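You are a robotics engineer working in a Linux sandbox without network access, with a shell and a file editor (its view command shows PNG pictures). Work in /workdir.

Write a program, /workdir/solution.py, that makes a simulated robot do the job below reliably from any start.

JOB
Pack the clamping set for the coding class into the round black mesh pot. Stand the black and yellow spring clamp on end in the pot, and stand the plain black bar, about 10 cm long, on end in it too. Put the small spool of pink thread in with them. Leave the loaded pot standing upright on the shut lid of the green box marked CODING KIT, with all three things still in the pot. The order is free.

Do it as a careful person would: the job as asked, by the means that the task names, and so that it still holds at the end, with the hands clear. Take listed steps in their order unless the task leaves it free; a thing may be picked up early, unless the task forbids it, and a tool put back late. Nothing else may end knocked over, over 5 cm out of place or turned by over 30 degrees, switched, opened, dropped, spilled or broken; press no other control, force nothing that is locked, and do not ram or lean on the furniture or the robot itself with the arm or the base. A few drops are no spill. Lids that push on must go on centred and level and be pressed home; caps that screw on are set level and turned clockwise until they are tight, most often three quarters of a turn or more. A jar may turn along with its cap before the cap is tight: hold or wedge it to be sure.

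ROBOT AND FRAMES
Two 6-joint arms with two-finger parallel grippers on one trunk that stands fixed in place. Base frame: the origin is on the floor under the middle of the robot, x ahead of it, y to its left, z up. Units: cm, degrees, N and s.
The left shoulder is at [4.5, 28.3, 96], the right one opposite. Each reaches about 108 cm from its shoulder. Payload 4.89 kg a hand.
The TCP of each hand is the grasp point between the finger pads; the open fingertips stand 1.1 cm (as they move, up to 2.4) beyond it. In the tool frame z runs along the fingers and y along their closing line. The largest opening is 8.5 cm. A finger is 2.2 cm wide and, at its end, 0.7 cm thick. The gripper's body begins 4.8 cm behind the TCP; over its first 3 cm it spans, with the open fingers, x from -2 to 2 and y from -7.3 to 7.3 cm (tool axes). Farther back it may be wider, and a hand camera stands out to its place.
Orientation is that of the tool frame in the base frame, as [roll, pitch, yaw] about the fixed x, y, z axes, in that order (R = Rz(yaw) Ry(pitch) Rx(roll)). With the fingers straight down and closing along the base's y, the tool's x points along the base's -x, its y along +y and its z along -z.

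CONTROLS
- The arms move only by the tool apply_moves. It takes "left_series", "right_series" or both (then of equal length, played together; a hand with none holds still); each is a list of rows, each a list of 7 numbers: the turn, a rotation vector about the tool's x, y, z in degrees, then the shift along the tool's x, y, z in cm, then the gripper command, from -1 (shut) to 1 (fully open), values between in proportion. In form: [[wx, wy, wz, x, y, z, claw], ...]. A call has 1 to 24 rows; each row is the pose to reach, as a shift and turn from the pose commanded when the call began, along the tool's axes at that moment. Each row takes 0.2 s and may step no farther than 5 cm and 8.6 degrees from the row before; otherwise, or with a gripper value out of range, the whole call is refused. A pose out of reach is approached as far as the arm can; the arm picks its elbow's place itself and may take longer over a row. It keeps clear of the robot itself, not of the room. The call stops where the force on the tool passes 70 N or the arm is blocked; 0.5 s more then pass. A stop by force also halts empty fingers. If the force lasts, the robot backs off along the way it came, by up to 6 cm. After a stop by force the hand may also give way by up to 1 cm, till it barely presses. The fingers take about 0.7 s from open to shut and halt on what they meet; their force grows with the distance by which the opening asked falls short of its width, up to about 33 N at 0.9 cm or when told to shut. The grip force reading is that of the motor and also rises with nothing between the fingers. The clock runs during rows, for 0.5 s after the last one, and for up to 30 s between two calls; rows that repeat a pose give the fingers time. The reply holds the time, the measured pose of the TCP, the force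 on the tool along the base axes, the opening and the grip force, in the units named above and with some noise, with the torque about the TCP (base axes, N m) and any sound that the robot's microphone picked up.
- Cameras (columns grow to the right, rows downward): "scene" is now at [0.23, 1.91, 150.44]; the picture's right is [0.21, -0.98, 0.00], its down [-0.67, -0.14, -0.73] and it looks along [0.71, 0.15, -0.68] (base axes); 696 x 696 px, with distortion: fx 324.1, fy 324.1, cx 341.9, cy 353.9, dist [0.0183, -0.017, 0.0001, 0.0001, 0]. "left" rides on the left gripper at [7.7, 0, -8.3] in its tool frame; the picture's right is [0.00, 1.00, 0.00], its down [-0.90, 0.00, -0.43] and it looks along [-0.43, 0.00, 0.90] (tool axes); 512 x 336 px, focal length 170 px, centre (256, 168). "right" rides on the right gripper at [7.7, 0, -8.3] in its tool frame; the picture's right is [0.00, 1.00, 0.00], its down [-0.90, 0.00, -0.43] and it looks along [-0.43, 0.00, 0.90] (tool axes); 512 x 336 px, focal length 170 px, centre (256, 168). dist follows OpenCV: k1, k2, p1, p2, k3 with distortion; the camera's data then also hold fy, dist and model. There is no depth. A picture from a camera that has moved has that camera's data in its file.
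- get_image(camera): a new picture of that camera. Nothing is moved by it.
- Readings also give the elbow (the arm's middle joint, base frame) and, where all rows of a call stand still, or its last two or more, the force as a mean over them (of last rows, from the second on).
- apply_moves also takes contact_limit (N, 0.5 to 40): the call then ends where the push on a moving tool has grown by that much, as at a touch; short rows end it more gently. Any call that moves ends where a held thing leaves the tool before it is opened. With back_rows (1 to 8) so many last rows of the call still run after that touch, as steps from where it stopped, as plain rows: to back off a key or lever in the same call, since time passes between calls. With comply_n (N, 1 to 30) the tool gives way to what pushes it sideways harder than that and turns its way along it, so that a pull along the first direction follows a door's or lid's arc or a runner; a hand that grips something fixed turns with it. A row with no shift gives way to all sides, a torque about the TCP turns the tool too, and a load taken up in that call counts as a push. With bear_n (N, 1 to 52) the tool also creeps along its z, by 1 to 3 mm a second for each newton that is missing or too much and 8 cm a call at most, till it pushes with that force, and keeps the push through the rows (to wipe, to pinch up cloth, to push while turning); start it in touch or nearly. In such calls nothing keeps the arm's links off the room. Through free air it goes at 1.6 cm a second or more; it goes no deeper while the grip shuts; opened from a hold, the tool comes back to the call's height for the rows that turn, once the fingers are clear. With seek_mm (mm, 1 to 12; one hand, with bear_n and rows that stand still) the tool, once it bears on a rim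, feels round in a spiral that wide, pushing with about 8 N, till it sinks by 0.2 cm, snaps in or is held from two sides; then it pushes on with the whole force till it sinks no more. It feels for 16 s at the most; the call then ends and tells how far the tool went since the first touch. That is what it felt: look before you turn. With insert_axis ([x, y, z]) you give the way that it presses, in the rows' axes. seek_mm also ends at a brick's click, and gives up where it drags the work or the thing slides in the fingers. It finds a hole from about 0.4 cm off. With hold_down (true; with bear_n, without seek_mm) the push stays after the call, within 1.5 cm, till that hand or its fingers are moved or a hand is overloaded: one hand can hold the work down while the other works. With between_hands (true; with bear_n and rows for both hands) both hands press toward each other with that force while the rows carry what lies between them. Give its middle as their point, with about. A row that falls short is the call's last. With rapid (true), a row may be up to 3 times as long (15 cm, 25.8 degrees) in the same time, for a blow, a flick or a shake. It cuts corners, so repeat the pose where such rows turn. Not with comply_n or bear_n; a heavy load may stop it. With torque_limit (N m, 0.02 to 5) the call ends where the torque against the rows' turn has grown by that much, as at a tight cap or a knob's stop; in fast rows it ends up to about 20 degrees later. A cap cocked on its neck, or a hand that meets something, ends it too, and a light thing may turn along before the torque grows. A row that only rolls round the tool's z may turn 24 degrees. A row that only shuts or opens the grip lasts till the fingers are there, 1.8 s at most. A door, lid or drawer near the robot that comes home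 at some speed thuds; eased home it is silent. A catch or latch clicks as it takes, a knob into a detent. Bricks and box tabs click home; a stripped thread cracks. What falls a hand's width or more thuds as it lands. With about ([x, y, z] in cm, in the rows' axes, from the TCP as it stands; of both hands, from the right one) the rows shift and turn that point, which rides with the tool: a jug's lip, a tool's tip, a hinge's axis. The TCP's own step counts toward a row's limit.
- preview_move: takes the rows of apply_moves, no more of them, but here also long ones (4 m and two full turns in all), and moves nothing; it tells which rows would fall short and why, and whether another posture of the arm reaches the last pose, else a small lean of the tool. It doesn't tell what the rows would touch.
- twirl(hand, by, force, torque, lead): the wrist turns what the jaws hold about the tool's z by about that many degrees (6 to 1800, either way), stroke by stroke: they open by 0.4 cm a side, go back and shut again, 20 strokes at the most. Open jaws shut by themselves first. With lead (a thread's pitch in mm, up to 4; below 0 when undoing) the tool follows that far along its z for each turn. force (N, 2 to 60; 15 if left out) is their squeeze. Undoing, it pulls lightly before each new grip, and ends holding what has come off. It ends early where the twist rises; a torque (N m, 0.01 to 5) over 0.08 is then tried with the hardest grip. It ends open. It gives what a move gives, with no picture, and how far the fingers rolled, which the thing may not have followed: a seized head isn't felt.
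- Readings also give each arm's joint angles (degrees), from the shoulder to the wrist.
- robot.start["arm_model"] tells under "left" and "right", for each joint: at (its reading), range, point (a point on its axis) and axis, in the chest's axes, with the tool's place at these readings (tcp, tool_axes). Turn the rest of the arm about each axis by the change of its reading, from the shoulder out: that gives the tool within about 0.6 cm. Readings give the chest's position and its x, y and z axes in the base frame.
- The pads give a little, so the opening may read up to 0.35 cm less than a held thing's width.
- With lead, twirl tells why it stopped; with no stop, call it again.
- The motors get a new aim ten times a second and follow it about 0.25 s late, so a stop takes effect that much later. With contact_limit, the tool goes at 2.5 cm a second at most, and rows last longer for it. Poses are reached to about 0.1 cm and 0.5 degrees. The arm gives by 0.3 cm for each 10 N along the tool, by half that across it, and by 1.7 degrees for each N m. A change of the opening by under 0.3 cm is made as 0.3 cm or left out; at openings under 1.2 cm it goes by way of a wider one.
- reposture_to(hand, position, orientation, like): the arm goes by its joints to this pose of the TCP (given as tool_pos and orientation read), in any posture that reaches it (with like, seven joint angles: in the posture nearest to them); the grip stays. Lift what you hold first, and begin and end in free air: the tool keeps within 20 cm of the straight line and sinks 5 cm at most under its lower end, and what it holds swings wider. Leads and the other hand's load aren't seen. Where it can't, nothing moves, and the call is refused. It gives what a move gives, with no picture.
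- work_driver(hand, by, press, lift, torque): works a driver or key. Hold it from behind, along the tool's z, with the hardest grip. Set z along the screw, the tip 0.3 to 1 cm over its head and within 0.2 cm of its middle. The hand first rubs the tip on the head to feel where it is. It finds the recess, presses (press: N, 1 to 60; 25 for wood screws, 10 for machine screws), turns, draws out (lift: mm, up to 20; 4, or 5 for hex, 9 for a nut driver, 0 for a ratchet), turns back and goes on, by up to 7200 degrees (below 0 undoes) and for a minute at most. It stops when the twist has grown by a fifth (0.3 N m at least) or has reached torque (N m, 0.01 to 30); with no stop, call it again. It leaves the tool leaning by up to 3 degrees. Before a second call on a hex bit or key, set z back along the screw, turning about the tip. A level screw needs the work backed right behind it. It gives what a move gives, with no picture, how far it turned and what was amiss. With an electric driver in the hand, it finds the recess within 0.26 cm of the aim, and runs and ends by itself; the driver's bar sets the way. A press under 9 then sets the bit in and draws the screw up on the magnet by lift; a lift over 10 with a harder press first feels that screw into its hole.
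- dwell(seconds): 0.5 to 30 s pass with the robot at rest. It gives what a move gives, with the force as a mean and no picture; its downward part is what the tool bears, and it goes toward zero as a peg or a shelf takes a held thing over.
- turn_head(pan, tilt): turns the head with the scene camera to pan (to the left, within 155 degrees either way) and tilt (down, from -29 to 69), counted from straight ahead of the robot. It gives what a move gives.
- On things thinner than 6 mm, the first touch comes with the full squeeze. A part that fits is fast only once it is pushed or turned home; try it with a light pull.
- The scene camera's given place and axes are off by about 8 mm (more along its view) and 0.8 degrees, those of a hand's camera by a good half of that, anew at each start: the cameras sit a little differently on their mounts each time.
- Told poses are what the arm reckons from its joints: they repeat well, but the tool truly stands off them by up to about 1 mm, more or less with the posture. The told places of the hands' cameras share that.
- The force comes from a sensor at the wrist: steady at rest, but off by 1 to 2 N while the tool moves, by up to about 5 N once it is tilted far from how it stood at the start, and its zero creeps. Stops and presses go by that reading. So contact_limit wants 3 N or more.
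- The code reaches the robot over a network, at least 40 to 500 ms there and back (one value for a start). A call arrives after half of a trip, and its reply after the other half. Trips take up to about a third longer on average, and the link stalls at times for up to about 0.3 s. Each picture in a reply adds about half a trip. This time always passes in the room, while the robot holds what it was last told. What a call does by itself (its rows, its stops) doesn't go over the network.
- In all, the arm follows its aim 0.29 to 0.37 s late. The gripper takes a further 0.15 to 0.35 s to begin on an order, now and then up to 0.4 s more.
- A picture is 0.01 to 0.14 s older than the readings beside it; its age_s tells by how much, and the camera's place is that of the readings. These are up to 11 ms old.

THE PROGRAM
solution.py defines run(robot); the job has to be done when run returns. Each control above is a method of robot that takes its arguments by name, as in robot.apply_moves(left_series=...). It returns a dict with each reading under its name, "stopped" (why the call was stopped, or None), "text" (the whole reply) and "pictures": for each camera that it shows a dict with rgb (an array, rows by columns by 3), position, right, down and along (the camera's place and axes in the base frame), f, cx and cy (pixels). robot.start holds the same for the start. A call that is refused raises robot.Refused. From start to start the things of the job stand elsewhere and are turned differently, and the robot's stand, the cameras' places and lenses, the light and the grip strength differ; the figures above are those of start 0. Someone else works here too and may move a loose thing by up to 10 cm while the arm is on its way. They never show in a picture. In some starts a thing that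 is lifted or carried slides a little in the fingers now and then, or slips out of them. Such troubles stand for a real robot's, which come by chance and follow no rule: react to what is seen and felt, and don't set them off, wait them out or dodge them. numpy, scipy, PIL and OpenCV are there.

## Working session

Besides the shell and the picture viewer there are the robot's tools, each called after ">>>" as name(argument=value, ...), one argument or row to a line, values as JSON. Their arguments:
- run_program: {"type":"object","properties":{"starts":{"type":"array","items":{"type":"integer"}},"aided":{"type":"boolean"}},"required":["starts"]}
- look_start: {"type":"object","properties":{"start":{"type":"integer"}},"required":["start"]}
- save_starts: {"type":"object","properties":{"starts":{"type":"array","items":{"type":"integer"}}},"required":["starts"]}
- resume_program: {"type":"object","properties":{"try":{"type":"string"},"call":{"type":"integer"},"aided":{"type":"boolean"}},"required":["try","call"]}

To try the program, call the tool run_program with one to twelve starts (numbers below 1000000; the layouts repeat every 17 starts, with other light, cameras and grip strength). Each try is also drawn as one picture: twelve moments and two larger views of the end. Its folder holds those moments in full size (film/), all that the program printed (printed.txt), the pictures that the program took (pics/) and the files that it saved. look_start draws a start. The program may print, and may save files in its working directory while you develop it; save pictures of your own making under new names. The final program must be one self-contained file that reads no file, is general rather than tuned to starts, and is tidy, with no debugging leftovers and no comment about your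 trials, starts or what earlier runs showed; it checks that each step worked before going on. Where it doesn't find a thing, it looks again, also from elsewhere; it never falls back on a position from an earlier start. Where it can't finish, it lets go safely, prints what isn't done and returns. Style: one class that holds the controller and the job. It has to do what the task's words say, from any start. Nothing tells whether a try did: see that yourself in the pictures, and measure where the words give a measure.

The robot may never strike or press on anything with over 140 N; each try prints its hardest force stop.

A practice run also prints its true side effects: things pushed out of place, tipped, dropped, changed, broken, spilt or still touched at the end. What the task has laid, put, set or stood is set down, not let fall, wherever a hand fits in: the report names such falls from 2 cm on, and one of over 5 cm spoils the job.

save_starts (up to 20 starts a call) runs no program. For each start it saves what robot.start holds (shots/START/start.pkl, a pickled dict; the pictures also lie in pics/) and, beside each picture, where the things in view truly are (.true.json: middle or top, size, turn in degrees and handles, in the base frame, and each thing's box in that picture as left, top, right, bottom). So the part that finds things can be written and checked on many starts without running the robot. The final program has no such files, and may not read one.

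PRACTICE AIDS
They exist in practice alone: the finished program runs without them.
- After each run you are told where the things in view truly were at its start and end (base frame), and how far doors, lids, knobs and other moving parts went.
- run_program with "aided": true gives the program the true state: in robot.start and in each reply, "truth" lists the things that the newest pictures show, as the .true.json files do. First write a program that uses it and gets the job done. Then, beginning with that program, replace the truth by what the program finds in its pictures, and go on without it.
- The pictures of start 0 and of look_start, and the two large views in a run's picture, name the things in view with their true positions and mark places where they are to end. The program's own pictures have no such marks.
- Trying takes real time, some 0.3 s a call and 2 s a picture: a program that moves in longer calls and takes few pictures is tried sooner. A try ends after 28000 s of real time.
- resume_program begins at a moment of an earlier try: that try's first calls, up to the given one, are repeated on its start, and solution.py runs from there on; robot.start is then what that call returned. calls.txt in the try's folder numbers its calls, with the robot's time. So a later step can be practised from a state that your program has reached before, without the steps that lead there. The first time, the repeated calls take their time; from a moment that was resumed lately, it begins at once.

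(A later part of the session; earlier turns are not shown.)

```bash
cd /workdir && cat src/e_find.py src/f_plan.py src/z_tail.py
```

```text
    def find_lid(self, views, heights):
        """The middle of the widest level, green top that stands on the bench."""
        heights = ndimage.grey_closing(heights, (5, 5))
        widest = np.zeros(MAP_SHAPE, bool)
        for level in range(int(FLAT), 45):
            top = ndimage.binary_opening(np.abs(heights - level) < 1.7, np.ones((12, 12)))
            if top.sum() > widest.sum() and np.mean(self.plan_view(views, 'green', level)[::2, ::2][top] > 0) > 0.4:
                widest = top
        if not widest.any():
            raise Setback('the kit box is not to be seen')
        return map_points(1)[widest].mean(0) + np.median(heights[widest]) * UP

    def sweep(self):
        """Views from a row of places high over the bench; after a setback, from another row."""
        reach, height = ((49, 131), (54, 127), (45, 128))[self.setbacks % 3]
        views = []
        for y in range(62, -19, -10):
            pose = tool([reach, y * SIDE[self.hand], height], 0, 18)
            if self.joints(self.hand, pose) is not None:
                self.travel(pose)
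                views.append(self.look())
        return views

    def survey(self):
        """Calibrate both hands' cameras, map the bench and find everything on it."""
        low = []
        for hand, ys in (('right', (10, -5, -20, -35)), ('left', (0, 15, 30, 45))):
            self.use(hand)
            self.jaws(OPEN)
            pictures = []
            for y in ys:
                self.travel(tool([43 + 3 * (self.setbacks % 3), y, 112]))
                pictures.append(self.picture())
            self.calibrate(pictures, self.measured(hand))
            low += [self.prepare(picture) for picture in pictures]
        self.chart(low, self.sweep())

    def chart(self, low, high):
        """Make the map, from views that were taken low and high over the bench."""
        heights = self.stereo_heights(high)
        self.lid = self.find_lid(high, heights)
        for name in ('pot', 'clamp', 'spool', 'bar'):
            self.things[name] = self.search(name, low + high)
            near = map_distance(placed(self.things[name], BODIES[name])) < 3.7
            heights[near & (heights < (POT_HEIGHT + 4 if name == 'pot' else FLAT + 3))] = 0
        solid = (heights[..., None] >= np.arange(70)) & (heights[..., None] > FLAT)
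        self.room = ndimage.distance_transform_edt(~solid) - 0.5
        plain = (self.plan_view(high, 'light', 0) > 0.4) & (self.plan_view(high, 'colour', 0) < 0.1)
        for name, pose in self.things.items():
            plain |= map_distance(placed(pose, BODIES[name]), 0.5) < 3
        self.bare = ndimage.distance_transform_edt(ndimage.binary_closing(plain))[::2, ::2] / 2
        self.first_views = high

    # ------------------------------------------------------------------ keeping track of the things

    def with_contents(self, name):
        return [name, *self.packed] if name == 'pot' else [name]

    def note(self, name, pose):
        """Take note of a thing's new pose. What is in the pot goes along with it."""
        change = pose @ np.linalg.inv(self.things[name])
        for part in self.with_contents(name):
            self.things[part] = change @ self.things[part]

    def seek(self, name):
        """Look over the whole bench for a thing that is not where it was."""
        if name == 'bar' and self.fell_at_pot and len(self.doubted[name]) >= 2:
            self.packed.append(name)    # black on black, it does not show in the pot
            self.things[name] = self.things['pot']
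        else:
            pose = self.search(name, self.sweep())
            if name == 'pot' and upright(self.things[name]):
                pose[:3, :3] = self.things[name][:3, :3]
            self.note(name, pose)
        self.lost.remove(name)
        if name not in ('pot', *self.packed):
            self.overlook(name)

    def miss(self, name):
        """A thing is not to be seen in its place. The pot is first looked for twice more near by."""
        self.doubted[name].append(middle(name, self.things[name]))
        if name != 'pot' or len(self.doubted[name]) % 3 == 0:
            self.lost.append(name)
        raise Setback(f'the {name} is not where it was')

    @staticmethod
    def resting(name, pose, doubt):
        """The guess for a fit to a thing that rests within doubt of pose."""
        return pose, frame(middle(name, pose)), (doubt, doubt, 0, 0, 0, 0 if upright(pose) else 6 * doubt)

    def shade(self, view, tone, pose, points, measure=np.mean):
        return measure(self.sample(view[tone], self.project(view, placed(pose, points))[None]))

    def see_through(self, view, pose):
        """How little like solid metal the foot of a toppled pot looks."""
        band = ring(3.9, 0.55, 0.85, count=48)
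        return (self.shade(view, 'black', pose, band[band[:, 0] < -1.5], np.std)
                + 0.4 * self.shade(view, 'light', pose, ring(2.6, POT_FLOOR)))

    def refine(self, view, name, doubt):
        """The pose of a thing that rests about where it is thought to, or None if the view denies that."""
        pose = self.things[name]
        place = middle(name, pose)
        on_end = pose if upright(pose) else standing(place)
        toppled = [pose] * (not upright(pose)) + [lying(name, place, yaw) for yaw in range(0, 360, 30)]

        def fitted(outline, poses, roaming=False):
            if roaming:
                roamed = [self.fit(view, outline, *self.resting(name, pose, 6))[0] for pose in poses]
                poses = poses[:1] + [pose for pose in roamed if self.room_at(middle(name, pose) + 8 * UP) > 3
                                     and np.linalg.norm(middle(name, pose) - place) < 13]
            return self.best_fit(view, outline, [self.resting(name, pose, doubt) for pose in poses], 0.05)

        if name == 'spool':
            stood, rolled = fitted(name, [on_end]), fitted('rolled', toppled)
            if stood is None or self.shade(view, 'pink', stood, ring(0.9, LENGTH[name])) > 0.3:
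                return rolled
            return stood if upright(pose) or rolled is None else rolled
        if name != 'pot':
            pose = fitted(name, [pose])
            face = lattice([-0.8], (-0.4, 0, 0.4), range(1, 10))
            return None if pose is None or name == 'bar' and self.shade(view, 'colour', pose, face) > 0.125 else pose
        pose = fitted('toppled', toppled, True) if self.pot_fell or self.doubted[name] or not upright(pose) else None
        if pose is None:
            return fitted(name, [on_end], True)
        return min(pose, pose @ frame([0, 0, POT_HEIGHT], x=180),
                   key=lambda way: self.see_through(view, way) - 0.015 * way[:3, 2] @ self.things[name][:3, 2])

    def confirm(self, view, name, doubt):
        """Measure a thing where it is thought to be. It is a setback if it lies much farther off than doubt."""
        before, pose = self.things[name], self.refine(view, name, doubt)
        if pose is None:
            self.miss(name)
        self.note(name, pose)
        if max(np.divide(apart(before, pose), (1, 8))) > 1 + 2 * doubt:
            raise Setback(f'the {name} is off its place')

    def glimpse_pot(self, view):
        """Measure the pot in a close view that shows only part of it. Returns whether it is there."""
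        pose, _, merit = self.fit(view, 'pot', *self.resting('pot', self.things['pot'], 0.5))
        if merit > 0.08:
            self.note('pot', pose)
        return merit > 0.08

    def spool_in_pot(self, view, foot):
        """The pose of the spool as it lies or stands on the pot's floor round foot, or None."""
        def fitted(outline, poses, doubt):
            return self.best_fit(view, outline, [self.resting('spool', shifted(pose, POT_FLOOR * UP), doubt)
                                                 for pose in poses])

        pose = fitted('tumbled', [lying('spool', foot + side * toward(yaw + 90), yaw)
                                  for yaw in range(0, 180, 30) for side in (-1, 1)], 0.8)
        if pose is not None:
            return pose
        places = middle('spool', self.things['spool']), foot, *(foot + ring(1.7, 0, count=8))
        pose = fitted('spool', map(standing, places), 0.6)
        if pose is None or 'spool' in self.packed:
            return pose
        top = np.vstack([ring(radius, LENGTH['spool']) for radius in (0.65, 1)])
        even = self.shade(view, 'black', pose, top, np.std) < 0.125    # the mesh can look like a flange, but less so
        return pose if even or self.shade(view, 'pink', pose, ring(0.7, LENGTH['spool'] / 2)) > 0.25 else None

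    def find_in_pot(self, view, name):
        """Measure the spool, or the clamp by its handles, in the pot. Returns whether it is there."""
        foot = shifted(self.things['pot'], POT_FLOOR * UP)[:3, 3]
        if name == 'spool':
            pose = self.spool_in_pot(view, foot)
        else:
            poses = [self.things[name]] * (name in self.packed) + [frame(foot, z=yaw) for yaw in range(0, 180, 30)]
            pose = self.best_fit(view, 'handles', [(pose, pose, (0.6, 0.6, 0.7, 6, 10, 12)) for pose in poses], 0.1)
        if pose is None or np.linalg.norm(middle(name, pose)[:2] - foot[:2]) > POT_BORE:
            return False
        self.things[name] = pose
        return True

    def overlook(self, name):
        """Measure a thing from above, past the load if there is one. Returns the view."""
        place = standing(middle(name, self.things[name]))
        aside = 0 if self.load is None else -9 if self.hold[1, 3] > 0 else 9
        aheads = (-5, -2, 2) if name == 'spool' else (3, 0)    # a flange hides the thread from right above
        headings = np.roll((0, -30, 30), sum(map(len, self.doubted.values())))
        lowest = 31 if self.pot_fell or 'clamp' in self.packed + self.lost else 24
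        poses = [place @ frame(z=heading) @ tool([ahead, aside, lowest + up], 0, 10)
                 for up in (0, 4, 9) for heading in headings for ahead in aheads]
        if self.load is None and self.joints(self.hand, self.freest(poses)) is None:
            self.use(self.other(self.hand))
        pose = self.freest(poses)
        if self.joints(self.hand, pose) is None:
            self.miss(name)
        self.travel(pose)
        view = self.look()
        self.confirm(view, name, 0.8)
        self.doubted[name] = []
        return view

    # ------------------------------------------------------------------ planning

    def slots(self, heading, side, nose):
        """Where each thing is to stand if the clamp is brought along heading.

        The spool and the bar share the far half of the pot. The clamp leans in over them, with its nose
        that far beyond the middle: by the near wall, or if things have shifted in the pot, by the far one.
        """
        foot = self.things['pot'][:3, 3]
        lean = np.sign(nose) * np.degrees(np.arctan2(abs(nose) - 0.65, POT_HEIGHT - POT_FLOOR))
        return {'spool': frame(foot, z=heading - 44 * side) @ frame([2.15, 0, POT_FLOOR]),
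                'bar': frame(foot, z=heading + 37 * side) @ frame([2.4, 0, POT_FLOOR]),
                'clamp': frame(foot, z=heading) @ frame([nose, 0, POT_FLOOR], y=-lean),
                'pot': frame(foot, z=heading)}

    def likenesses(self, name):
        """The poses that all fit a thing as it rests. The pot is taken square to the clamp in it."""
        pose = self.things[name]
        if not upright(pose):
            return [pose] if name in ('clamp', 'pot') else [pose, pose @ frame([0, 0, LENGTH[name]], x=180)]
        headings = range(-180, 180, 20)
        if name == 'pot' and 'clamp' in self.packed:
            headings = bearing(self.things['clamp'][:3, 0]) + lattice((0, 180), range(-30, 31, 10)).sum(1)
        return [frame(pose[:3, 3], z=heading) for heading in headings]

    def room_to_take(self, hand, name, grasp, obstacles):
        poses = grasp, grasp @ frame([0, 0, -APPROACH[name]]), shifted(grasp, 6 * UP), shifted(grasp, LIFT * UP)
        return min(AMPLE, *[self.clearance(hand, pose, obstacles, SPREAD[name]) for pose in poses])

    def ways_to_take(self, name, grips):
        """For each hand and grip the roomiest way to take a thing: (room, hand, grip, the thing's pose).

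        The more attempts have failed, the more chance has a say, so that other ways get their turn.
        """
        ways, random = [], np.random.default_rng(self.setbacks)
        for hand in SIDE:
            obstacles = self.obstacles(hand, name)
            for rank, grip in enumerate(grips):
                rooms = [(self.room_to_take(hand, name, pose @ grip, obstacles)
                          - 0.1 * min(self.fumbles, 5) ** 2 * random.random(), pose) for pose in self.likenesses(name)]
                room, pose = max(rooms, key=lambda way: way[0] + 0.2 * way[1][0, 0])
                handiness = 0.003 * SIDE[hand] * pose[1, 3] - 0.4 * rank / len(grips)
                ways.append((room + handiness, hand, grip, pose))
        return sorted(ways, key=lambda way: -way[0])

    def room_to_place(self, hand, name, goal, obstacles):
        if name == 'pot':
            return self.room_to_take(hand, name, goal, obstacles)
        poses = shifted(goal, (2 if name == 'spool' else 0) * UP), shifted(goal, (POT_HEIGHT + 2) * UP)
        return min(AMPLE, *[self.clearance(hand, pose, obstacles, WIDTH[name] + 1) for pose in poses])

    def plan(self, name):
        """How to pack a thing so that the rest of the job stays easy: (hand, grip, its pose now, its slot).

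        Of the ways to arrange the pot that keep clear of what is in it, the roomiest for the arms is taken.
        Returns None if there is too little room.
        """
        ways = {'pot': [(AMPLE, hand, GRIPS['pot'][0], None) for hand in SIDE]}
        for other in ORDER:
            if other == self.load:
                ways[other] = [(AMPLE, self.hand, np.linalg.inv(self.hold), None)]
            elif other not in self.packed:
                ways[other] = self.ways_to_take(other, GRIPS[other])
        obstacles = {hand: self.obstacles(hand, *LENGTH) for hand in SIDE}
        foot, refused, layouts = self.things['pot'], self.barred[name], []
        sides, noses = ([1], (-1.8, -2.35, 1.8, 2.35)) if name == 'clamp' else ((1, -1), [-1.8])
        for heading, side, nose in itertools.product(range(-100, 101, 10), sides, noses):
            slots = self.slots(heading, side, nose)
            gaps = [gap(placed(slots[new], BODIES[new]), placed(self.things[old], BODIES[old]))
                    for old in self.packed for new in set(ORDER) - set(self.packed)]
            crowding = sum(max(0.2 - width, 0) for width in gaps) / (1 + len(refused))
            refusals = sum(np.exp(-apart(slots[name], foot @ slot)[0] ** 2 / 2) for slot in refused)
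            awkwardness = (nose > 0) + 2 * (abs(nose) - 1.8) + abs(heading) / 200
            layouts.append((5 * crowding + 4 * refusals + awkwardness, slots))
        best = (-np.inf, None)
        for cost, slots in sorted(layouts, key=lambda layout: layout[0]):
            if 1.3 * AMPLE - cost <= best[0]:
                break
            choice = dict.fromkeys(ways, (0, None))
            for other, options in ways.items():
                for room, hand, grip, pose in options:
                    if room > choice[other][0]:
                        room = min(room, self.room_to_place(hand, other, slots[other] @ grip, obstacles[hand]))
                        if room > choice[other][0]:
                            choice[other] = room, (hand, grip, pose, slots[other])
            rooms = [choice[other][0] for other, options in ways.items() if options[0][0] > 0]
            merit = 0.3 * sum(rooms) / len(choice) + min(rooms, default=0) - cost
            if merit > best[0] and choice[name][0] > (0 if self.load else TIGHT):
                best = (merit, choice[name][1])
        return best[1]

    def open_place(self):
        """A pose on the bare bench in which the load can be left, and then be taken again with ease.

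        With it comes the pose in which to let go: a thing that has swung in the fingers may have to be
        stood there at a slant, on its foot. One that cannot be stood up as it is held is laid down.
        """
        name, here = self.load, self.aim[self.hand][:3, 3]
        obstacles = {hand: self.obstacles(hand) for hand in SIDE}
        others = obstacles[self.hand]
        if self.pot_fell:    # it may have bounced anywhere near
            others = np.vstack([others, [*self.things['pot'][:2, 3], BENCH - 5, 16]])

        def margin(pose):
            body = placed(pose, BODIES[name])
            bare = ndimage.map_coordinates(self.bare, (body[:, :2] - MAP_CORNER).T, order=1)
            return min(5, gap(body, others), *(bare - body[:, 3])) - 0.03 * np.linalg.norm(middle(name, pose) - here)

        def ease(pose, slant):
            grip = (OTHER_GRIPS if stands and not upright(pose) else GRIPS)[name][0]
            now = self.room_to_take(self.hand, name, pose @ slant @ np.linalg.inv(self.hold), others)
            later = max(self.room_to_take(hand, name, pose @ grip, obstacles[hand]) for hand in SIDE)
            return min(now, later, margin(pose)) + 0.1 * margin(pose)

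        stands = name in ('spool', 'pot')
        places = list(itertools.product(lattice(range(46, 78, 4), range(-35, 61, 5)), range(-180, 180, 30)))
        for on_end, angle in [(stands, 0), *[(False, angle) for angle in ([0] if stands else (20, 40, 60))]]:
            poses = sorted([standing(*place) if on_end else lying(name, *place) for place in places], key=margin)[-200:]
            eases = [ease(pose, frame(y=-angle)) for pose in poses]
            if max(eases) > 0:
                return poses[np.argmax(eases)], poses[np.argmax(eases)] @ frame(y=-angle)
        raise Setback(f'there is no place to leave the {name}')

    def freest(self, poses):
        """The first of poses that leaves the hand at work ample room, or else the roomiest."""
        obstacles, load = self.obstacles(self.hand), self.carried()
        return max(poses, key=lambda pose: min(AMPLE, self.clearance(self.hand, pose, obstacles, OPEN, load, True)))


def run(robot):
    PotPacker(robot).run()
```

```bash
cd /workdir && cat src/d_vision.py; cat dbg.py
```

```text
    # ------------------------------------------------------------------ pictures

    def picture(self):
        return self.robot.get_image(camera=self.hand)['pictures'][self.hand]

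    def look(self):
        return self.prepare(self.picture())

    def prepare(self, picture):
        """A picture of the hand at work, with the camera's place corrected and the tones sorted out."""
        axes = np.array([picture['right'], picture['down'], picture['along']])
        view = {'axes': axes, 'position': picture['position'] + self.mount_error[self.hand] @ axes,
                'f': picture['f'], 'centre': np.array([picture['cx'], picture['cy']]) - 0.5, 'rgb': picture['rgb']}
        rgb = cv2.GaussianBlur(picture['rgb'].astype(np.float32), (0, 0), 0.6) * self.white_gain[self.hand]
        red, green, blue = cv2.split(rgb)
        grey = (red + green + blue) / 3
        view['light'] = np.minimum(grey / np.float32(np.percentile(grey[:200], 85) + 1), 1.5)
        view['dark'] = 1 - np.minimum(view['light'], 1)
        view['black'] = -0.5 * np.log(view['light'] + 0.06)
        view['colour'] = np.ptp(rgb, axis=2) / (grey + 20)
        view['green'] = green - np.maximum(1.08 * red, 0.95 * blue)
        view['yellow'] = np.clip((np.minimum(green, 3 * red - 2.2 * green) - blue) / (red + 20) * 4 - 0.7, 0, 1)
        view['pink'] = np.clip(np.minimum(red - green, 4 * (blue - green) + 0.15 * red) / (red + 10) * 3.5 - 0.25, 0, 1)
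        return view

    @staticmethod
    def project(view, points):
        local = (points - view['position']) @ view['axes'].T
        return (view['centre'] + view['f'] * local[..., :2] / np.maximum(local[..., 2:], 0.1)).astype(np.float32)

    @staticmethod
    def sample(image, pixels):
        return cv2.remap(image, pixels.astype(np.float32), None, cv2.INTER_LINEAR, borderMode=cv2.BORDER_REPLICATE)

    @staticmethod
    def in_sight(pixels):
        """Whether these pixels lie in the picture and clear of the open gripper."""
        aside = np.abs(pixels[..., 0] - 255.5)
        lowest = np.interp(aside, [0, 40, 50, 90, 130, 256], [280, 280, 190, 190, 240, 265])
        return (aside < 255) & (pixels[..., 1] > 0) & (pixels[..., 1] < lowest)

    def outline(self, view, corners, spacing=3.):
        """Points in space along the outline of a convex part, and their outward normals in the picture."""
        pixels = self.project(view, corners)
        hull = cv2.convexHull(pixels, returnPoints=False)[:, 0]
        sides = np.roll(pixels[hull], -1, 0) - pixels[hull]
        lengths = np.linalg.norm(sides, axis=1) + 1e-6
        count = int(np.clip(lengths.sum() / spacing, 6, 70))
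        along = np.interp((np.arange(count) + 0.5) / count * lengths.sum(),
                          np.r_[0, np.cumsum(lengths)], np.arange(len(hull) + 1))
        side, share = along.astype(int), (along % 1)[:, None]
        points = corners[hull[side]] * (1 - share) + corners[np.roll(hull, -1)[side]] * share
        return points, sides[side][:, ::-1] * [1, -1] / lengths[side, None]

    def contrast(self, view, tone, points, normals, reach):
        """By how much the tone is stronger just inside the outline than just outside it."""
        pixels = self.project(view, points)
        return self.sample(view[tone], pixels - reach * normals) - self.sample(view[tone], pixels + reach * normals)

    def fit(self, view, name, pose, pivot, spread):
        """Move a thing's pose till its outlines lie on the picture's edges.

        The pose may shift and turn in the axes of pivot; spread tells how far that is to be expected
        (three shifts, three turns). Returns the pose, each part's share of outline that was found,
        and a merit by which to compare fits.
        """
        spread = np.array(spread, float)
        random = np.random.default_rng(0)
        held = np.linalg.inv(pivot) @ pose
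        best, scatter = np.zeros(6), np.eye(6)

        def pivots(draws):
            moves = np.tile(np.eye(4), (len(draws), 1, 1))
            moves[:, :3, :3] = Rotation.from_rotvec(draws[:, 3:] * spread[3:], degrees=True).as_matrix()
            moves[:, :3, 3] = draws[:, :3] * spread[:3]
            return pivot @ moves

        def scores(draws, reach):
            now, tried = pivots(best[None])[0], pivots(draws)
            for tone, corners in OUTLINES[name]:
                points, normals = self.outline(view, placed(now @ held, corners))
                points = placed(np.linalg.inv(now), points) @ tried[:, :3, :3].transpose(0, 2, 1)
                yield self.contrast(view, tone, points + tried[:, None, :3, 3], normals, reach)

        for reach, count in ((4, 3000), (3, 1000), (2, 600), (2, 600), (1.5, 600), (1.5, 600), (1.2, 600), (1.2, 600)):
            draws = best + random.standard_normal((count, 6)) @ scatter
            draws[0] = best
            merit = np.hstack(list(scores(draws, reach))).mean(1) - 0.002 * (draws ** 2).sum(1)
            elite = draws[np.argsort(-merit)[:25]]
            best = elite[0]
            scatter = 1.3 * np.linalg.cholesky((elite - best).T @ (elite - best) / 25 + 1e-5 * np.eye(6)).T
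        parts = list(scores(best[None], 2))
        found = [float((part > 0.15).mean()) for part in parts]
        return pivots(best[None])[0] @ held, found, np.mean([part.mean() for part in parts]) - 0.002 * best @ best

    def best_fit(self, view, name, guesses, lead=0., least=0.):
        """The pose from the best of the fits to (pose, pivot, spread), or None if it finds too little.

        The first of the guesses stands unless another one beats it by lead.
        """
        fits = [self.fit(view, name, *guess) for guess in guesses]
        pose, found, merit = max(fits, key=lambda fit: fit[2] + lead * (fit is fits[0]))
        return pose if merit > 0.14 and np.all(found >= np.maximum(LEAST_FOUND[name], least)) else None

    def calibrate(self, pictures, pose):
        """Take the camera's colour cast from the bench, and its true place from the open fingertips.

        The last of the pictures was taken with the tool at pose.
        """
        colours = []
        for picture in pictures:
            pixels = self.project(self.prepare(picture), lattice(range(54, 70), range(-26, 50), [BENCH]))
            colours.extend(self.sample(picture['rgb'], pixels[self.in_sight(pixels)][None])[0].astype(np.float32))
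        grey = np.mean(colours, axis=1)
        darkest, lightest = np.percentile(grey, (30, 80))
        bench = np.median(np.array(colours)[(grey > darkest) & (grey < lightest)], axis=0)
        self.white_gain[self.hand] = bench.mean() / bench
        view = self.prepare(dict(pictures[-1], rgb=np.max([picture['rgb'] for picture in pictures], axis=0)))
        seen, found, _ = self.fit(view, 'pads', pose, pose, (0.5, 0.5, 0.5, 0, 0, 0))
        if np.mean(found) < 0.25:
            raise Setback('the fingertips are not to be seen')
        self.mount_error[self.hand] += view['axes'] @ (pose[:3, 3] - seen[:3, 3])

    # ------------------------------------------------------------------ the bench as a whole

    def plan_view(self, views, tone, height, rank=0.5):
        """The tone on a level plane, in half cells of the map; rank picks among what the views show there."""
        points = map_points(0.5) + height * UP
        layers = []
        for view in views:
            pixels = self.project(view, points)
            layers.append(np.where(self.in_sight(pixels), self.sample(view[tone], pixels), np.inf))
        count = np.isfinite(layers).sum(0)
        chosen = np.take_along_axis(np.sort(layers, axis=0), np.rint((count - 1) * rank).astype(int)[None], 0)[0]
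        return np.where(count > 0, chosen, 0).astype(np.float32)

    def match(self, name, views):
        """How well each half cell of the map would do as a thing's middle, and with which yaw."""
        planes = {}
        sides = 2 if self.room is None else 5    # what has fallen may lie against something dark

        def tone(kind, height, points, yaw=0):
            if (kind, height) not in planes:
                plane = self.plan_view(views, kind, height, 0.5 if kind == 'dark' else 0.7)
                planes[kind, height] = np.pad(plane, 24, mode='edge')
            plane = planes[kind, height]
            cells = np.rint(placed(frame(z=yaw), points)[:, :2] * 2).astype(int) + 24
            return sum(plane[i:i + plane.shape[0] - 48, j:j + plane.shape[1] - 48] for i, j in cells) / len(cells)

        def black(height, inside, outside, yaw=0):
            """How much darker all parts inside are than the darker of the parts outside."""
            body = np.max([tone('light', height, part, yaw) for part in inside], axis=0)
            around = np.sort([tone('light', height, part, yaw) for part in outside], axis=0)[:sides].mean(0)
            return (around - body) / (around + 0.1) * np.clip(2.5 - 5 * body, 0, 1)

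        def spool(_):
            around = ring(4.5, 0, count=16)
            return tone('pink', 1, ring(0.5, 0, count=4)) - 3 * tone('pink', 1, around) - 6 * tone('yellow', 1, around)

        def pot(_):
            if self.pot_fell or self.packed:    # it may lie, and show what is in it
                inner, outer = ([tone('dark', 3, part) for part in np.split(ring(radius, 0), 4)] for radius in (3, 8))
                return np.min(inner, axis=0) - np.median(outer, axis=0)
            return black(0.6, [ring(1.5, 0, count=8), *np.split(ring(3.2, 0, count=16), 4)], np.split(ring(5.2, 0), 4))

        def bar(yaw):
            inside = [lattice(xs, [0], [0]) for xs in ((-4, -3), (-1.5, 0, 1.5), (3, 4))]
            sides = [lattice(xs, [y], [0]) for xs in ((-4, -2.5, -1), (1, 2.5, 4)) for y in (-2, 2)]
            return black(1.2, inside, sides + [lattice([x], (-0.5, 0.5), [0]) for x in (-6.2, 6.2)], yaw)

        def clamp(yaw):
            tips = [tone('yellow', 1.8, lattice(xs, [y], [0]), yaw) for xs, y in
                    (((-7, -6.2), 0), ((4.3, 5.4, 6.5), 4.05), ((4.3, 5.4, 6.5), -4.05))]
            arms = lattice((-3.5, -1.5, 0.5, 2), (-2.1, 2.1), [0])
            gap = lattice((4.5, 6, 7.5), (-1, 1), [0])
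            shade = np.clip(6 * (tone('dark', 1.8, arms, yaw) - tone('dark', 1.8, gap, yaw)), 0, 1)
            return (np.min(tips, axis=0) - 2 * tone('yellow', 1.8, np.vstack([arms, gap]), yaw)) * shade

        score, yaws = {'spool': (spool, [0]), 'pot': (pot, [0]),
                       'bar': (bar, range(0, 180, 6)), 'clamp': (clamp, range(0, 360, 5))}[name]
        scores = np.array([score(yaw) for yaw in yaws])
        return np.maximum(scores.max(0), 0), np.take(yaws, scores.argmax(0))

    def search(self, name, views):
        """The likeliest pose of a thing on the bench. Clutter that was there before counts for little."""
        scores, yaws = self.match(name, views)
        scores *= scores == ndimage.maximum_filter(scores, 11)
        points = map_points(0.5)
        if self.room is not None:
            clutter, solid = (np.kron(cells <= 0, np.ones((2, 2))) for cells in (self.bare, self.room[..., 12]))
            scores -= 0.8 * ndimage.maximum_filter(clutter * self.match(name, self.first_views)[0], 5)
            scores *= (1 - solid) * (1 - 0.3 * clutter)
            scores *= 0.6 + 0.4 * np.exp(-(map_distance([middle(name, self.things[name])], 0.5) / 20) ** 2)
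        beyond = np.maximum(np.abs(points[..., :2] - WORK_MIDDLE) - WORK_SPAN, 0)
        scores *= np.exp(-np.sum(beyond ** 2, axis=2) / 300)
        for place in self.doubted[name]:
            scores[map_distance([place], 0.5) < 3] *= 0.85 if name == 'pot' else 0.6
        for other in set(self.things) - {name, self.load, *self.packed, *self.lost}:
            scores[map_distance(placed(self.things[other], BODIES[other]), 0.5) < 2] *= 0.3
        best = np.unravel_index(np.argmax(scores), scores.shape)
        return standing(points[best]) if name in ('spool', 'pot') else lying(name, points[best], yaws[best])

    def stereo_heights(self, views):
        """Heights over the bench, from a row of views that the camera took going sideways."""
        matcher = cv2.StereoSGBM_create(0, 96, 5, P1=200, P2=800, disp12MaxDiff=1, preFilterCap=31, uniquenessRatio=12,
                                        speckleWindowSize=60, speckleRange=1, mode=cv2.STEREO_SGBM_MODE_HH)
        votes = np.zeros((*MAP_SHAPE, 50), int)
        for first, second in zip(views[1:], views):
            base = second['position'] - first['position']
            axes = Rotation.align_vectors([[1, 0, 0], [0, 0, 1]], [base, first['axes'][2]], [np.inf, 1])[0].as_matrix()
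            lens = np.array([[first['f'], 0, first['centre'][0]], [0, first['f'], first['centre'][1]], [0, 0, 1]])
            pair = []
            for view in (first, second):
                image = (255 * (cv2.GaussianBlur(view['rgb'], (0, 0), 0.7) / 255) ** 0.6).astype(np.uint8)
                warp = lens @ axes @ view['axes'].T @ np.linalg.inv(lens)
                image = cv2.warpPerspective(image, warp, image.shape[1::-1])
                pair.append(cv2.copyMakeBorder(image, 0, 0, 96, 0, cv2.BORDER_REPLICATE))
            disparity = matcher.compute(*pair)[:, 96:] / 16
            rows, columns = np.nonzero(disparity > 12)
            shift = disparity[rows, columns]
            valid = self.in_sight(np.c_[columns, rows]) & self.in_sight(np.c_[columns - shift, rows])
            rays = np.c_[columns, rows, np.ones_like(rows)] @ np.linalg.inv(lens).T @ axes
            points = first['position'] + rays * (first['f'] * np.linalg.norm(base) / shift)[:, None]
            cells = np.rint(points - [*MAP_CORNER, BENCH]).astype(int)
            dark, colour = first['dark'][rows, columns], first['colour'][rows, columns]
            shadow = (cells[:, 2] < 12) & (dark < 0.85) & (colour < np.where(dark > 0.55, 0.2, 0.13))
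            valid &= ~shadow & ((dark > 0.3) | (colour > 0.13))    # the bare bench gives false matches
            hit = np.zeros(votes.shape, bool)
            hit[tuple(cells[valid & ((cells >= 0) & (cells < votes.shape)).all(1)].T)] = True
            votes += ndimage.maximum_filter(hit, (1, 1, 3))
        heights = ((votes >= 2) * (np.arange(50) - 0.5)).max(2)
        return ndimage.grey_opening(ndimage.grey_closing(heights, (2, 2)), (2, 2))


import pickle, sys, time, traceback, builtins
NAMES = {'spool': 'thread spool', 'pot': 'pen pot', 'bar': 'black spacer bar', 'clamp': 'spring clamp'}
CHEAT = False
DROP = []
TOPPLE = False
def truepose(n, t):
    if n == 'pot' or n == 'spool' and t['tilt'] < 45: return frame([*t['centre'][:2], t['foot_top_z'][0]])
    if n == 'bar': return lying(n, t['centre'], t['yaw'] + 90)
    if n == 'spool': return None
    return lying(n, placed(frame(t['centre'], z=t['yaw']), [0, -2.2, 0]), t['yaw'] + 180)
class Dbg(PotPacker):
    log, truth, trace, nfit = [], {}, [], 0
    def say(s, *a):
        s.trace.append(f"{s.state['time']:6.1f} " + ' '.join(str(np.round(x, 2).tolist()) if isinstance(x, (np.ndarray, float, list, np.floating)) else str(x) for x in a))
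    def picture(s):
        r = s.robot.get_image(camera=s.hand); T = {t['name']: t for t in r.get('truth', [])}; s.truth.update(T)
        tag = '/'.join(f.name for f in traceback.extract_stack()[:-1] if f.name not in ('look', 'run', 'advance', '<module>', 'attempt', 'pack') and hasattr(PotPacker, f.name))
        s.log.append(dict(tag=tag, hand=s.hand, pic=r['pictures'][s.hand], truth=T, aim=s.aim[s.hand], load=s.load, hold=s.hold, things=dict(s.things), packed=list(s.packed), mount=s.mount_error[s.hand].copy(), gain=s.white_gain[s.hand], fits=[], time=s.state['time'], opening=s.state[s.hand + '_opening']))
        if 'survey' not in tag and 'sweep' not in tag:
            s.say('PIC', len(s.log) - 1, tag, *[f"{n}:{T[N]['centre']} t{T[N]['tilt']} z{T[N]['foot_top_z'][0]}" for n, N in NAMES.items() if N in T and (n == s.load or n in s.packed or n == 'pot')])
        return r['pictures'][s.hand]
    def fit(s, view, name, pose, pivot, spread):
        out = super().fit(view, name, pose, pivot, spread); s.tried = getattr(s, 'tried', []) + [(name, pose, pivot, spread, *out)]
        return out
    def best_fit(s, view, name, guesses, *a):
        s.tried = []; res = super().best_fit(view, name, guesses, *a)
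        k = int(np.argmax([f[6] + (a[0] if a and i == 0 else 0) for i, f in enumerate(s.tried)])); f = s.tried[k]; s.log[-1]['fits'].append(f); out = f[4]; err = ''
        name = name.replace('handles', 'clamp').replace('toppled', 'pot').replace('rolled', 'spool').replace('tumbled', 'spool')
        if NAMES[name] in s.log[-1]['truth']:
            c = s.truth[NAMES[name]]['centre']
            err = min([placed(out, [0, y, LENGTH[name] / 2]) - c for y in ((2.2, -2.2) if name == 'clamp' else (0,))], key=np.linalg.norm)
        s.say('  fit', name, f'{k}/{len(s.tried)}', 'found', f[5], 'm', float(f[6]), 'moved', np.array(apart(f[1], out)), 'err', err, 'NONE' if res is None else '')
        return res
    def refine(s, view, name, *a):
        pose = s.things[name]; out = super().refine(view, name, *a)
        if CHEAT and NAMES[name] in s.log[-1]['truth']:
            tp = truepose(name, s.truth[NAMES[name]])
            if tp is not None and np.linalg.norm(middle(name, tp) - middle(name, pose)) < 2.5 and (out is None or np.linalg.norm(middle(name, tp) - middle(name, out)) > 0.6):
                s.say('  CHEAT', name); builtins.print('CHEAT', name, len(s.log) - 1)
                if name in ('spool', 'pot'): return shifted(pose, (tp - pose)[:3, 3]) if upright(pose) else tp
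                return tp if tp[:3, 2] @ pose[:3, 2] > 0 else tp @ frame([0, 0, LENGTH[name]], x=180)
        return out
    way, dropped = 0, not DROP
    def play(s, poses, **o):
        what, D = (DROP or [(0, 0)])[int(abs(s.robot.start['left_tool_pos'][0] * 100 + s.robot.start['right_tool_pos'][1] * 100)) % max(1, len(DROP))]
        if s.load == what and not s.stopgap and not s.dropped:
            for k, (a, b) in enumerate(zip([s.aim[s.hand]] + poses, poses)):
                s.way += apart(a, b)[0]
                if s.way > D:
                    s.dropped = True; super().play(poses[:k]); s.opening[s.hand] = min(8.35, WIDTH[what] + 1); super().play(poses[k:k + 2]); s.jaws(0)
                    builtins.print('DROP', what, D, np.round((s.aim[s.hand] @ s.hold)[:3, 3]).tolist(), s.state[s.hand + '_opening']); s.say('PRINT DROP', what, D); return False
        ok = super().play(poses, **o); h = s.hand
        snd = [l[:80] for l in s.state['text'].split('\n') if 'sound' in l or 'heard' in l]
        why = s.state['stopped'] or ''
        if not ok or snd: s.say('  STOP', h, 'touch' if 'as much as was asked' in why else why[:110], 'short', (s.aim[h] - poses[-1])[:3, 3], 'F', s.state[h + '_contact_force'], 'op', s.state[h + '_opening'], 'z', s.aim[h][2, 3], *snd)
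        return ok
    def lower_spool(s, slot):
        if not TOPPLE: return super().lower_spool(slot)
        pads = s.aim[s.hand] @ frame([0, 0, FINGERTIP])
        s.move(pads @ frame(y=-20) @ frame([0, 0, -FINGERTIP]))
    def tip_pot(s):
        print('tip'); super().tip_pot()
    def jaws(s, w):
        super().jaws(w)
        if w < 1: s.say('  grip', s.state[s.hand + '_opening'], s.state[s.hand + '_grasp_force'])
    def glimpse_pot(s, view):
        r = super().glimpse_pot(view); f = s.tried[-1]; s.log[-1]['fits'].append(f); s.say('  glimpse', float(f[6]), apart(f[1], f[4])[0]); return r
    def plan(s, name):
        t = time.process_time(); w = super().plan(name)
        s.say('plan', name, *([w[0], 'tilt', float(np.degrees(np.arccos(-w[1][2, 2]))), 'slot', bearing(w[3][:3, 0])] if w else [None]), 'cpu', time.process_time() - t)
        return w
    def search(s, name, views):
        p = super().search(name, views); s.say('search', name, middle(name, p), 'true', s.truth.get(NAMES[name], {}).get('centre'), s.truth.get(NAMES[name], {}).get('tilt')); return p
    def survey(s):
        super().survey(); s.say('survey lid', s.lid, 'true', s.truth.get('kit box', {}).get('centre'), 'mount', s.mount_error['left'], s.mount_error['right'])
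def run(robot):
    global print
    j = Dbg(robot)
    said = []
    def print(*a):
        j.say('PRINT', *a); said.append(a[0].replace('Setback: ', '').replace('the ', '').replace('is not where it was', '?').replace('a move was cut short', 'cut'))
    try: j.run()
    finally:
        builtins.print(' '.join(f'{k}x{len(list(g))}'.replace('.x1', '.') for k, g in itertools.groupby(said)))
        pickle.dump(dict(log=j.log, room=None if j.room is None else j.room.astype(np.float16), bare=j.bare, lid=j.lid), open('log.pkl', 'wb')); open('trace.txt', 'w').write('\n'.join(j.trace) + '\n')
```

```bash
cd /workdir && cat cs2.sh vf.py; ls runs | tail -14; grep -n -E "PRINT|search|PIC" runs/033_start70/trace.txt | cut -c1-190 | sed -n 10,60p
```

```text
#!/bin/bash
# cs2.sh RUN FROM N : compact trace without routine fits and without the truth of spool/pot
sed -n "/$2/,\$p" runs/$1/trace.txt | grep -v "fit spool\|fit pot 0.*m 0.[2-5].*\] $" | sed 's/, /,/g; s/ t0 z81.[59]//g; s/ cpu.*//; s/found //; s/inspect_pot\/overlook/insp/; s/stopped in row//; s/; the commanded pose is now the measured one//; s/(.* hand): //; s/Setback: //; s/  */ /g; s/spool:[^a-z]*\(t[0-9]* z[0-9.]* \)\?//' | sed "${4:-s/xx//}" | cut -c1-150 | head -$3
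# vf.py RUN cols scale idx[:fit]...   overlays of the logged fits; half<0 = whole picture
from t_vis import *
def view_of(j,e):
    j.hand=e['hand']; j.mount_error[j.hand]=e['mount']; j.white_gain[j.hand]=e['gain']; return j.prepare(e['pic'])
def draw(j,v,fits,sc,half=None,tone=None):
    im=(255*(v['rgb'][:,:,::-1]/255.)**.7).astype(np.uint8) if tone is None else cv2.cvtColor((np.clip(v[tone],0,1)*255).astype(np.uint8),8)
    im=cv2.resize(im,None,fx=sc,fy=sc,interpolation=cv2.INTER_CUBIC); allp=[]
    for name,pose in fits:
        for tone,c in OUTLINES[name]:
            P,N=j.outline(v,placed(pose,c)); p=j.project(v,P); allp.append(p)
            for q in p: cv2.circle(im,tuple(int(a) for a in (q+.5)*sc),1,(0,0,255) if tone!='pink' else (0,255,0),-1)
    if half is None: return im
    m=(np.vstack(allp).min(0)+np.vstack(allp).max(0))/2
    return cv2.getRectSubPix(im,(int(2*half*sc),int(2*half*sc)),tuple(float(a) for a in m*sc))
if __name__=='__main__':
    cols=int(sys.argv[1]); j=PotPacker(Fake); out=[]
    for a in sys.argv[2:]:
        if 'start' in a: L=pickle.load(open(f'runs/{a}/log.pkl','rb'))['log']; continue
        if a[0]=='x': sc,*half=map(float,a[1:].split(',')); half=half[0] if half else None; continue
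        i,*k=map(int,a.split(':')); e=L[i]; F=[(f[0],f[4]) for f in (e['fits'] if not k else [e['fits'][k[0]]])]
        im=draw(j,view_of(j,e),F,sc,half); cv2.putText(im,a,(5,18),0,.6,(0,0,255),2); out.append(im)
    sheet(out,cols,'v/a.png')
032_start68
032_start69
033_start70
033_start71
033_start72
033_start73
033_start74
033_start75
033_start76
033_start77
033_start78
033_start79
033_start80
033_start81
21:  92.5 PIC 22 insert spool:[68.2, 1.7, 86.5] t0 z84.3 pot:[66.8, 3.2, 86.4] t0 z81.5
23: 100.4 PIC 23 inspect_pot/overlook spool:[68.3, 1.7, 84.0] t0 z81.9 pot:[66.7, 3.1, 86.4] t0 z81.5
28: 113.8 PIC 24 take spool:[68.3, 1.7, 84.0] t0 z81.9 pot:[66.7, 3.1, 86.4] t0 z81.5
30: 116.2 PIC 25 take spool:[68.3, 1.7, 84.0] t0 z81.9 pot:[66.7, 3.1, 86.4] t0 z81.5
32: 116.2 PRINT Setback: the bar is not where it was.
33: 125.8 PIC 26 inspect_pot/overlook spool:[68.3, 1.7, 84.0] t0 z81.9 pot:[66.7, 3.1, 86.4] t0 z81.5
37: 149.3 search bar [57.5, -7.0, 82.4] true [57.7, -6.5, 82.4] 0
38: 153.8 PIC 36 seek/overlook spool:[68.3, 1.7, 84.0] t0 z81.9 pot:[66.7, 3.1, 86.4] t0 z81.5
41: 159.7 PIC 37 take spool:[68.3, 1.7, 84.0] t0 z81.9 pot:[66.7, 3.1, 86.4] t0 z81.5
43: 162.2 PIC 38 take spool:[68.3, 1.7, 84.0] t0 z81.9 pot:[66.7, 3.1, 86.4] t0 z81.5
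46: 172.6 PIC 39 take spool:[68.3, 1.7, 84.0] t0 z81.9 pot:[66.7, 3.1, 86.4] t0 z81.5 bar:[57.7, -6.5, 96.4] t0 z95.5
49: 180.5 PRINT Setback: a move was cut short.
50: 185.4 PIC 40 inspect_pot/overlook spool:[68.3, 1.7, 84.0] t0 z81.9 pot:[66.7, 3.1, 86.4] t0 z81.5
54: 209.2 search bar [76.0, 12.5, 82.4] true [76.2, 12.6, 82.3] 90
55: 213.6 PIC 50 seek/overlook spool:[68.3, 1.7, 84.0] t0 z81.9 pot:[66.7, 3.1, 86.4] t0 z81.5
58: 221.2 PIC 51 take spool:[68.3, 1.7, 84.0] t0 z81.9 pot:[66.7, 3.1, 86.4] t0 z81.5
60: 223.7 PIC 52 take spool:[68.3, 1.7, 84.0] t0 z81.9 pot:[66.7, 3.1, 86.4] t0 z81.5
63: 233.9 PIC 53 take spool:[68.3, 1.7, 84.0] t0 z81.9 pot:[66.7, 3.1, 86.4] t0 z81.5 bar:[76.2, 12.5, 96.3] t90 z95.5
66: 245.5 PRINT Setback: a move was cut short.
67: 250.4 PIC 54 inspect_pot/overlook spool:[68.3, 1.7, 84.0] t0 z81.9 pot:[66.7, 3.1, 86.4] t0 z81.5
71: 273.6 search bar [80.5, -7.0, 82.4] true [80.7, -7.0, 82.4] 180
72: 278.5 PIC 64 seek/overlook spool:[68.3, 1.7, 84.0] t0 z81.9 pot:[66.7, 3.1, 86.4] t0 z81.5
74: 278.5 PRINT Setback: the bar is not where it was.
75: 282.1 PIC 65 inspect_pot/overlook spool:[68.3, 1.7, 84.0] t0 z81.9 pot:[66.7, 3.1, 86.4] t0 z81.5
79: 305.5 search bar [80.5, -7.5, 82.4] true [80.7, -7.0, 82.4] 180
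80: 309.9 PIC 75 seek/overlook spool:[68.3, 1.7, 84.0] t0 z81.9 pot:[66.7, 3.1, 86.4] t0 z81.5
83: 312.9 PIC 76 make_room/overlook spool:[68.3, 1.7, 84.0] t0 z81.9 pot:[66.7, 3.1, 86.4] t0 z81.5
85: 324.9 PIC 77 make_room/take spool:[68.3, 1.7, 84.0] t0 z81.9 pot:[66.7, 3.1, 86.4] t0 z81.5
87: 327.9 PIC 78 make_room/take spool:[68.3, 1.7, 84.0] t0 z81.9 pot:[66.7, 3.1, 86.4] t0 z81.5
90: 340.6 PIC 79 make_room/take spool:[68.2, 1.3, 98.0] t1 z95.8 pot:[66.7, 2.8, 100.3] t1 z95.4
91: 349.3 PIC 80 put_aside spool:[60.2, 4.3, 98.0] t1 z95.8 pot:[62.0, 5.0, 100.3] t1 z95.4
93: 368.5 PIC 81 inspect_pot/overlook spool:[60.2, 4.4, 84.0] t0 z81.9 pot:[62.0, 5.0, 86.4] t0 z81.5
98: 374.5 PIC 82 make_room/overlook spool:[60.2, 4.4, 84.0] t0 z81.9 pot:[62.0, 5.0, 86.4] t0 z81.5
100: 379.4 PIC 83 make_room/take spool:[60.2, 4.4, 84.0] t0 z81.9 pot:[62.0, 5.0, 86.4] t0 z81.5
102: 382.4 PIC 84 make_room/take spool:[60.2, 4.4, 84.0] t0 z81.9 pot:[62.0, 5.0, 86.4] t0 z81.5
105: 395.0 PIC 85 make_room/take spool:[60.2, 4.3, 98.0] t0 z95.9 pot:[62.0, 5.0, 100.4] t0 z95.5
106: 403.7 PIC 86 put_aside spool:[62.5, 6.8, 98.0] t1 z95.8 pot:[62.1, 5.1, 100.4] t1 z95.4
108: 422.6 PIC 87 inspect_pot/overlook spool:[62.6, 6.8, 84.0] t0 z81.9 pot:[62.0, 5.1, 86.4] t0 z81.5
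113: 428.7 PIC 88 make_room/overlook spool:[62.6, 6.8, 84.0] t0 z81.9 pot:[62.0, 5.1, 86.4] t0 z81.5
115: 433.6 PIC 89 make_room/take spool:[62.6, 6.8, 84.0] t0 z81.9 pot:[62.0, 5.1, 86.4] t0 z81.5
117: 436.5 PIC 90 make_room/take spool:[62.6, 6.8, 84.0] t0 z81.9 pot:[62.0, 5.1, 86.4] t0 z81.5
120: 449.1 PIC 91 make_room/take spool:[62.7, 6.8, 98.1] t0 z95.9 pot:[62.1, 5.0, 100.4] t0 z95.5
121: 457.7 PIC 92 put_aside spool:[63.5, 3.3, 97.4] t5 z95.1 pot:[61.9, 4.9, 99.7] t5 z94.4
123: 476.0 PIC 93 inspect_pot/overlook spool:[63.5, 3.2, 84.0] t0 z81.9 pot:[61.8, 4.7, 86.4] t0 z81.5
128: 481.9 PIC 94 make_room/overlook spool:[63.5, 3.2, 84.0] t0 z81.9 pot:[61.8, 4.7, 86.4] t0 z81.5
130: 486.8 PIC 95 make_room/take spool:[63.5, 3.2, 84.0] t0 z81.9 pot:[61.8, 4.7, 86.4] t0 z81.5
132: 489.8 PIC 96 make_room/take spool:[63.5, 3.2, 84.0] t0 z81.9 pot:[61.8, 4.7, 86.4] t0 z81.5
135: 502.4 PIC 97 make_room/take spool:[63.5, 3.2, 98.1] t0 z95.9 pot:[61.8, 4.7, 100.4] t0 z95.5
136: 511.0 PIC 98 put_aside spool:[60.3, 4.0, 98.1] t0 z95.9 pot:[62.0, 5.0, 100.4] t0 z95.5
138: 529.9 PIC 99 inspect_pot/overlook spool:[60.3, 3.9, 84.0] t0 z81.9 pot:[61.9, 4.9, 86.4] t0 z81.5
143: 535.6 PIC 100 make_room/overlook spool:[60.3, 3.9, 84.0] t0 z81.9 pot:[61.9, 4.9, 86.4] t0 z81.5
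```

```bash
cd /workdir && python3 vf.py 2 033_start70 x1.5 64 75 && grep -n "27[0-9]\.\|30[5-9]\." runs/033_start70/calls.txt | head -12; cat t_plan.py | head -40; cat ds.py
```

```text
164:164 270.0 s get_image
165:165 271.7 s apply_moves
166:166 271.9 s get_image
167:167 273.6 s apply_moves
168:168 273.8 s get_image
169:169 278.5 s apply_moves
170:170 278.7 s get_image
190:190 305.5 s apply_moves
191:191 305.7 s get_image
192:192 309.9 s apply_moves
799:799 1271.4 s apply_moves
800:800 1271.6 s get_image
from t_vis import *
def stack(j,views,img,height,cell=0.25):
    xs, ys = np.meshgrid(np.arange(95,38,-cell),np.arange(80,-62,-cell), indexing='ij')
    layers=[]
    for view in views:
        pixels = j.project(view, np.dstack([xs, ys, np.full_like(xs, height)]))
        seen = (np.abs(pixels[..., 0] - 255.5) < 255) & (pixels[..., 1] > 0) & j.clear_of_hand(pixels)
        layers.append(np.where(seen[...,None], j.sample(img(view), pixels).reshape(*xs.shape,-1), np.nan))
    return np.array(layers)
out=[]
import warnings; warnings.simplefilter('ignore')
for d in sorted(glob.glob('runs/007_*')):
    L=pickle.load(open(d+'/log.pkl','rb')); j=PotPacker()
    for h in SIDE:
        P=[r['pictures'][c] for t,c,r in L if t=='A' and c==h]; j.calibrate(h,P,toolpose(P[-1]))
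    V=[(c,j.prepare(c,r['pictures'][c])) for t,c,r in L]
    for c,v in V: v['wb']=(v['rgb']*j.white_gain[c]/np.percentile(v['rgb'][:200].mean(2),80)*220).astype(np.float32)
    V=[v for c,v in V]
    S=stack(j,V,lambda v:v['wb'],82.7)
    g=S.mean(-1); order=np.argsort(np.where(np.isnan(g),np.inf,-g),0); n=np.isfinite(g).sum(0); k=np.take_along_axis(order,((n-1)*0.3).round().astype(int)[None],0)
    im=np.take_along_axis(S,k[...,None],0)[0]
    out.append(np.clip(np.nan_to_num(im),0,255).astype(np.uint8)[:,:,::-1].copy())
sheet(out,2,'v/a.png',1.25)
from t_vis import *
from vf import view_of, draw
J=PotPacker(Fake)
def entries(runs, want):
    for d in runs:
        L=pickle.load(open(f'runs/{d}/log.pkl','rb'))['log']; hold0=None; last=None
        for i,e in enumerate(L):
            if e['load']!=last or e['tag'].endswith('take') and e['load']: hold0=e['hold']
            last=e['load']; e['hold0']=hold0; e['id']=f'{d.split("_")[0]}_{d.split("start")[1]}:{i}'
            if want(e): e['view']=view_of(J,e); yield e
R1=[f'011_start{s}' for s in (0,3,4,5,6,7)]+[f'008_start{s}' for s in (0,1,2)]
def score(v,parts,pose,reach=1.2):
    return [J.contrast(v,t,P[None],N,reach).mean() for t,c in parts for P,N in [J.outline(v,placed(pose,c),2.)]]
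```

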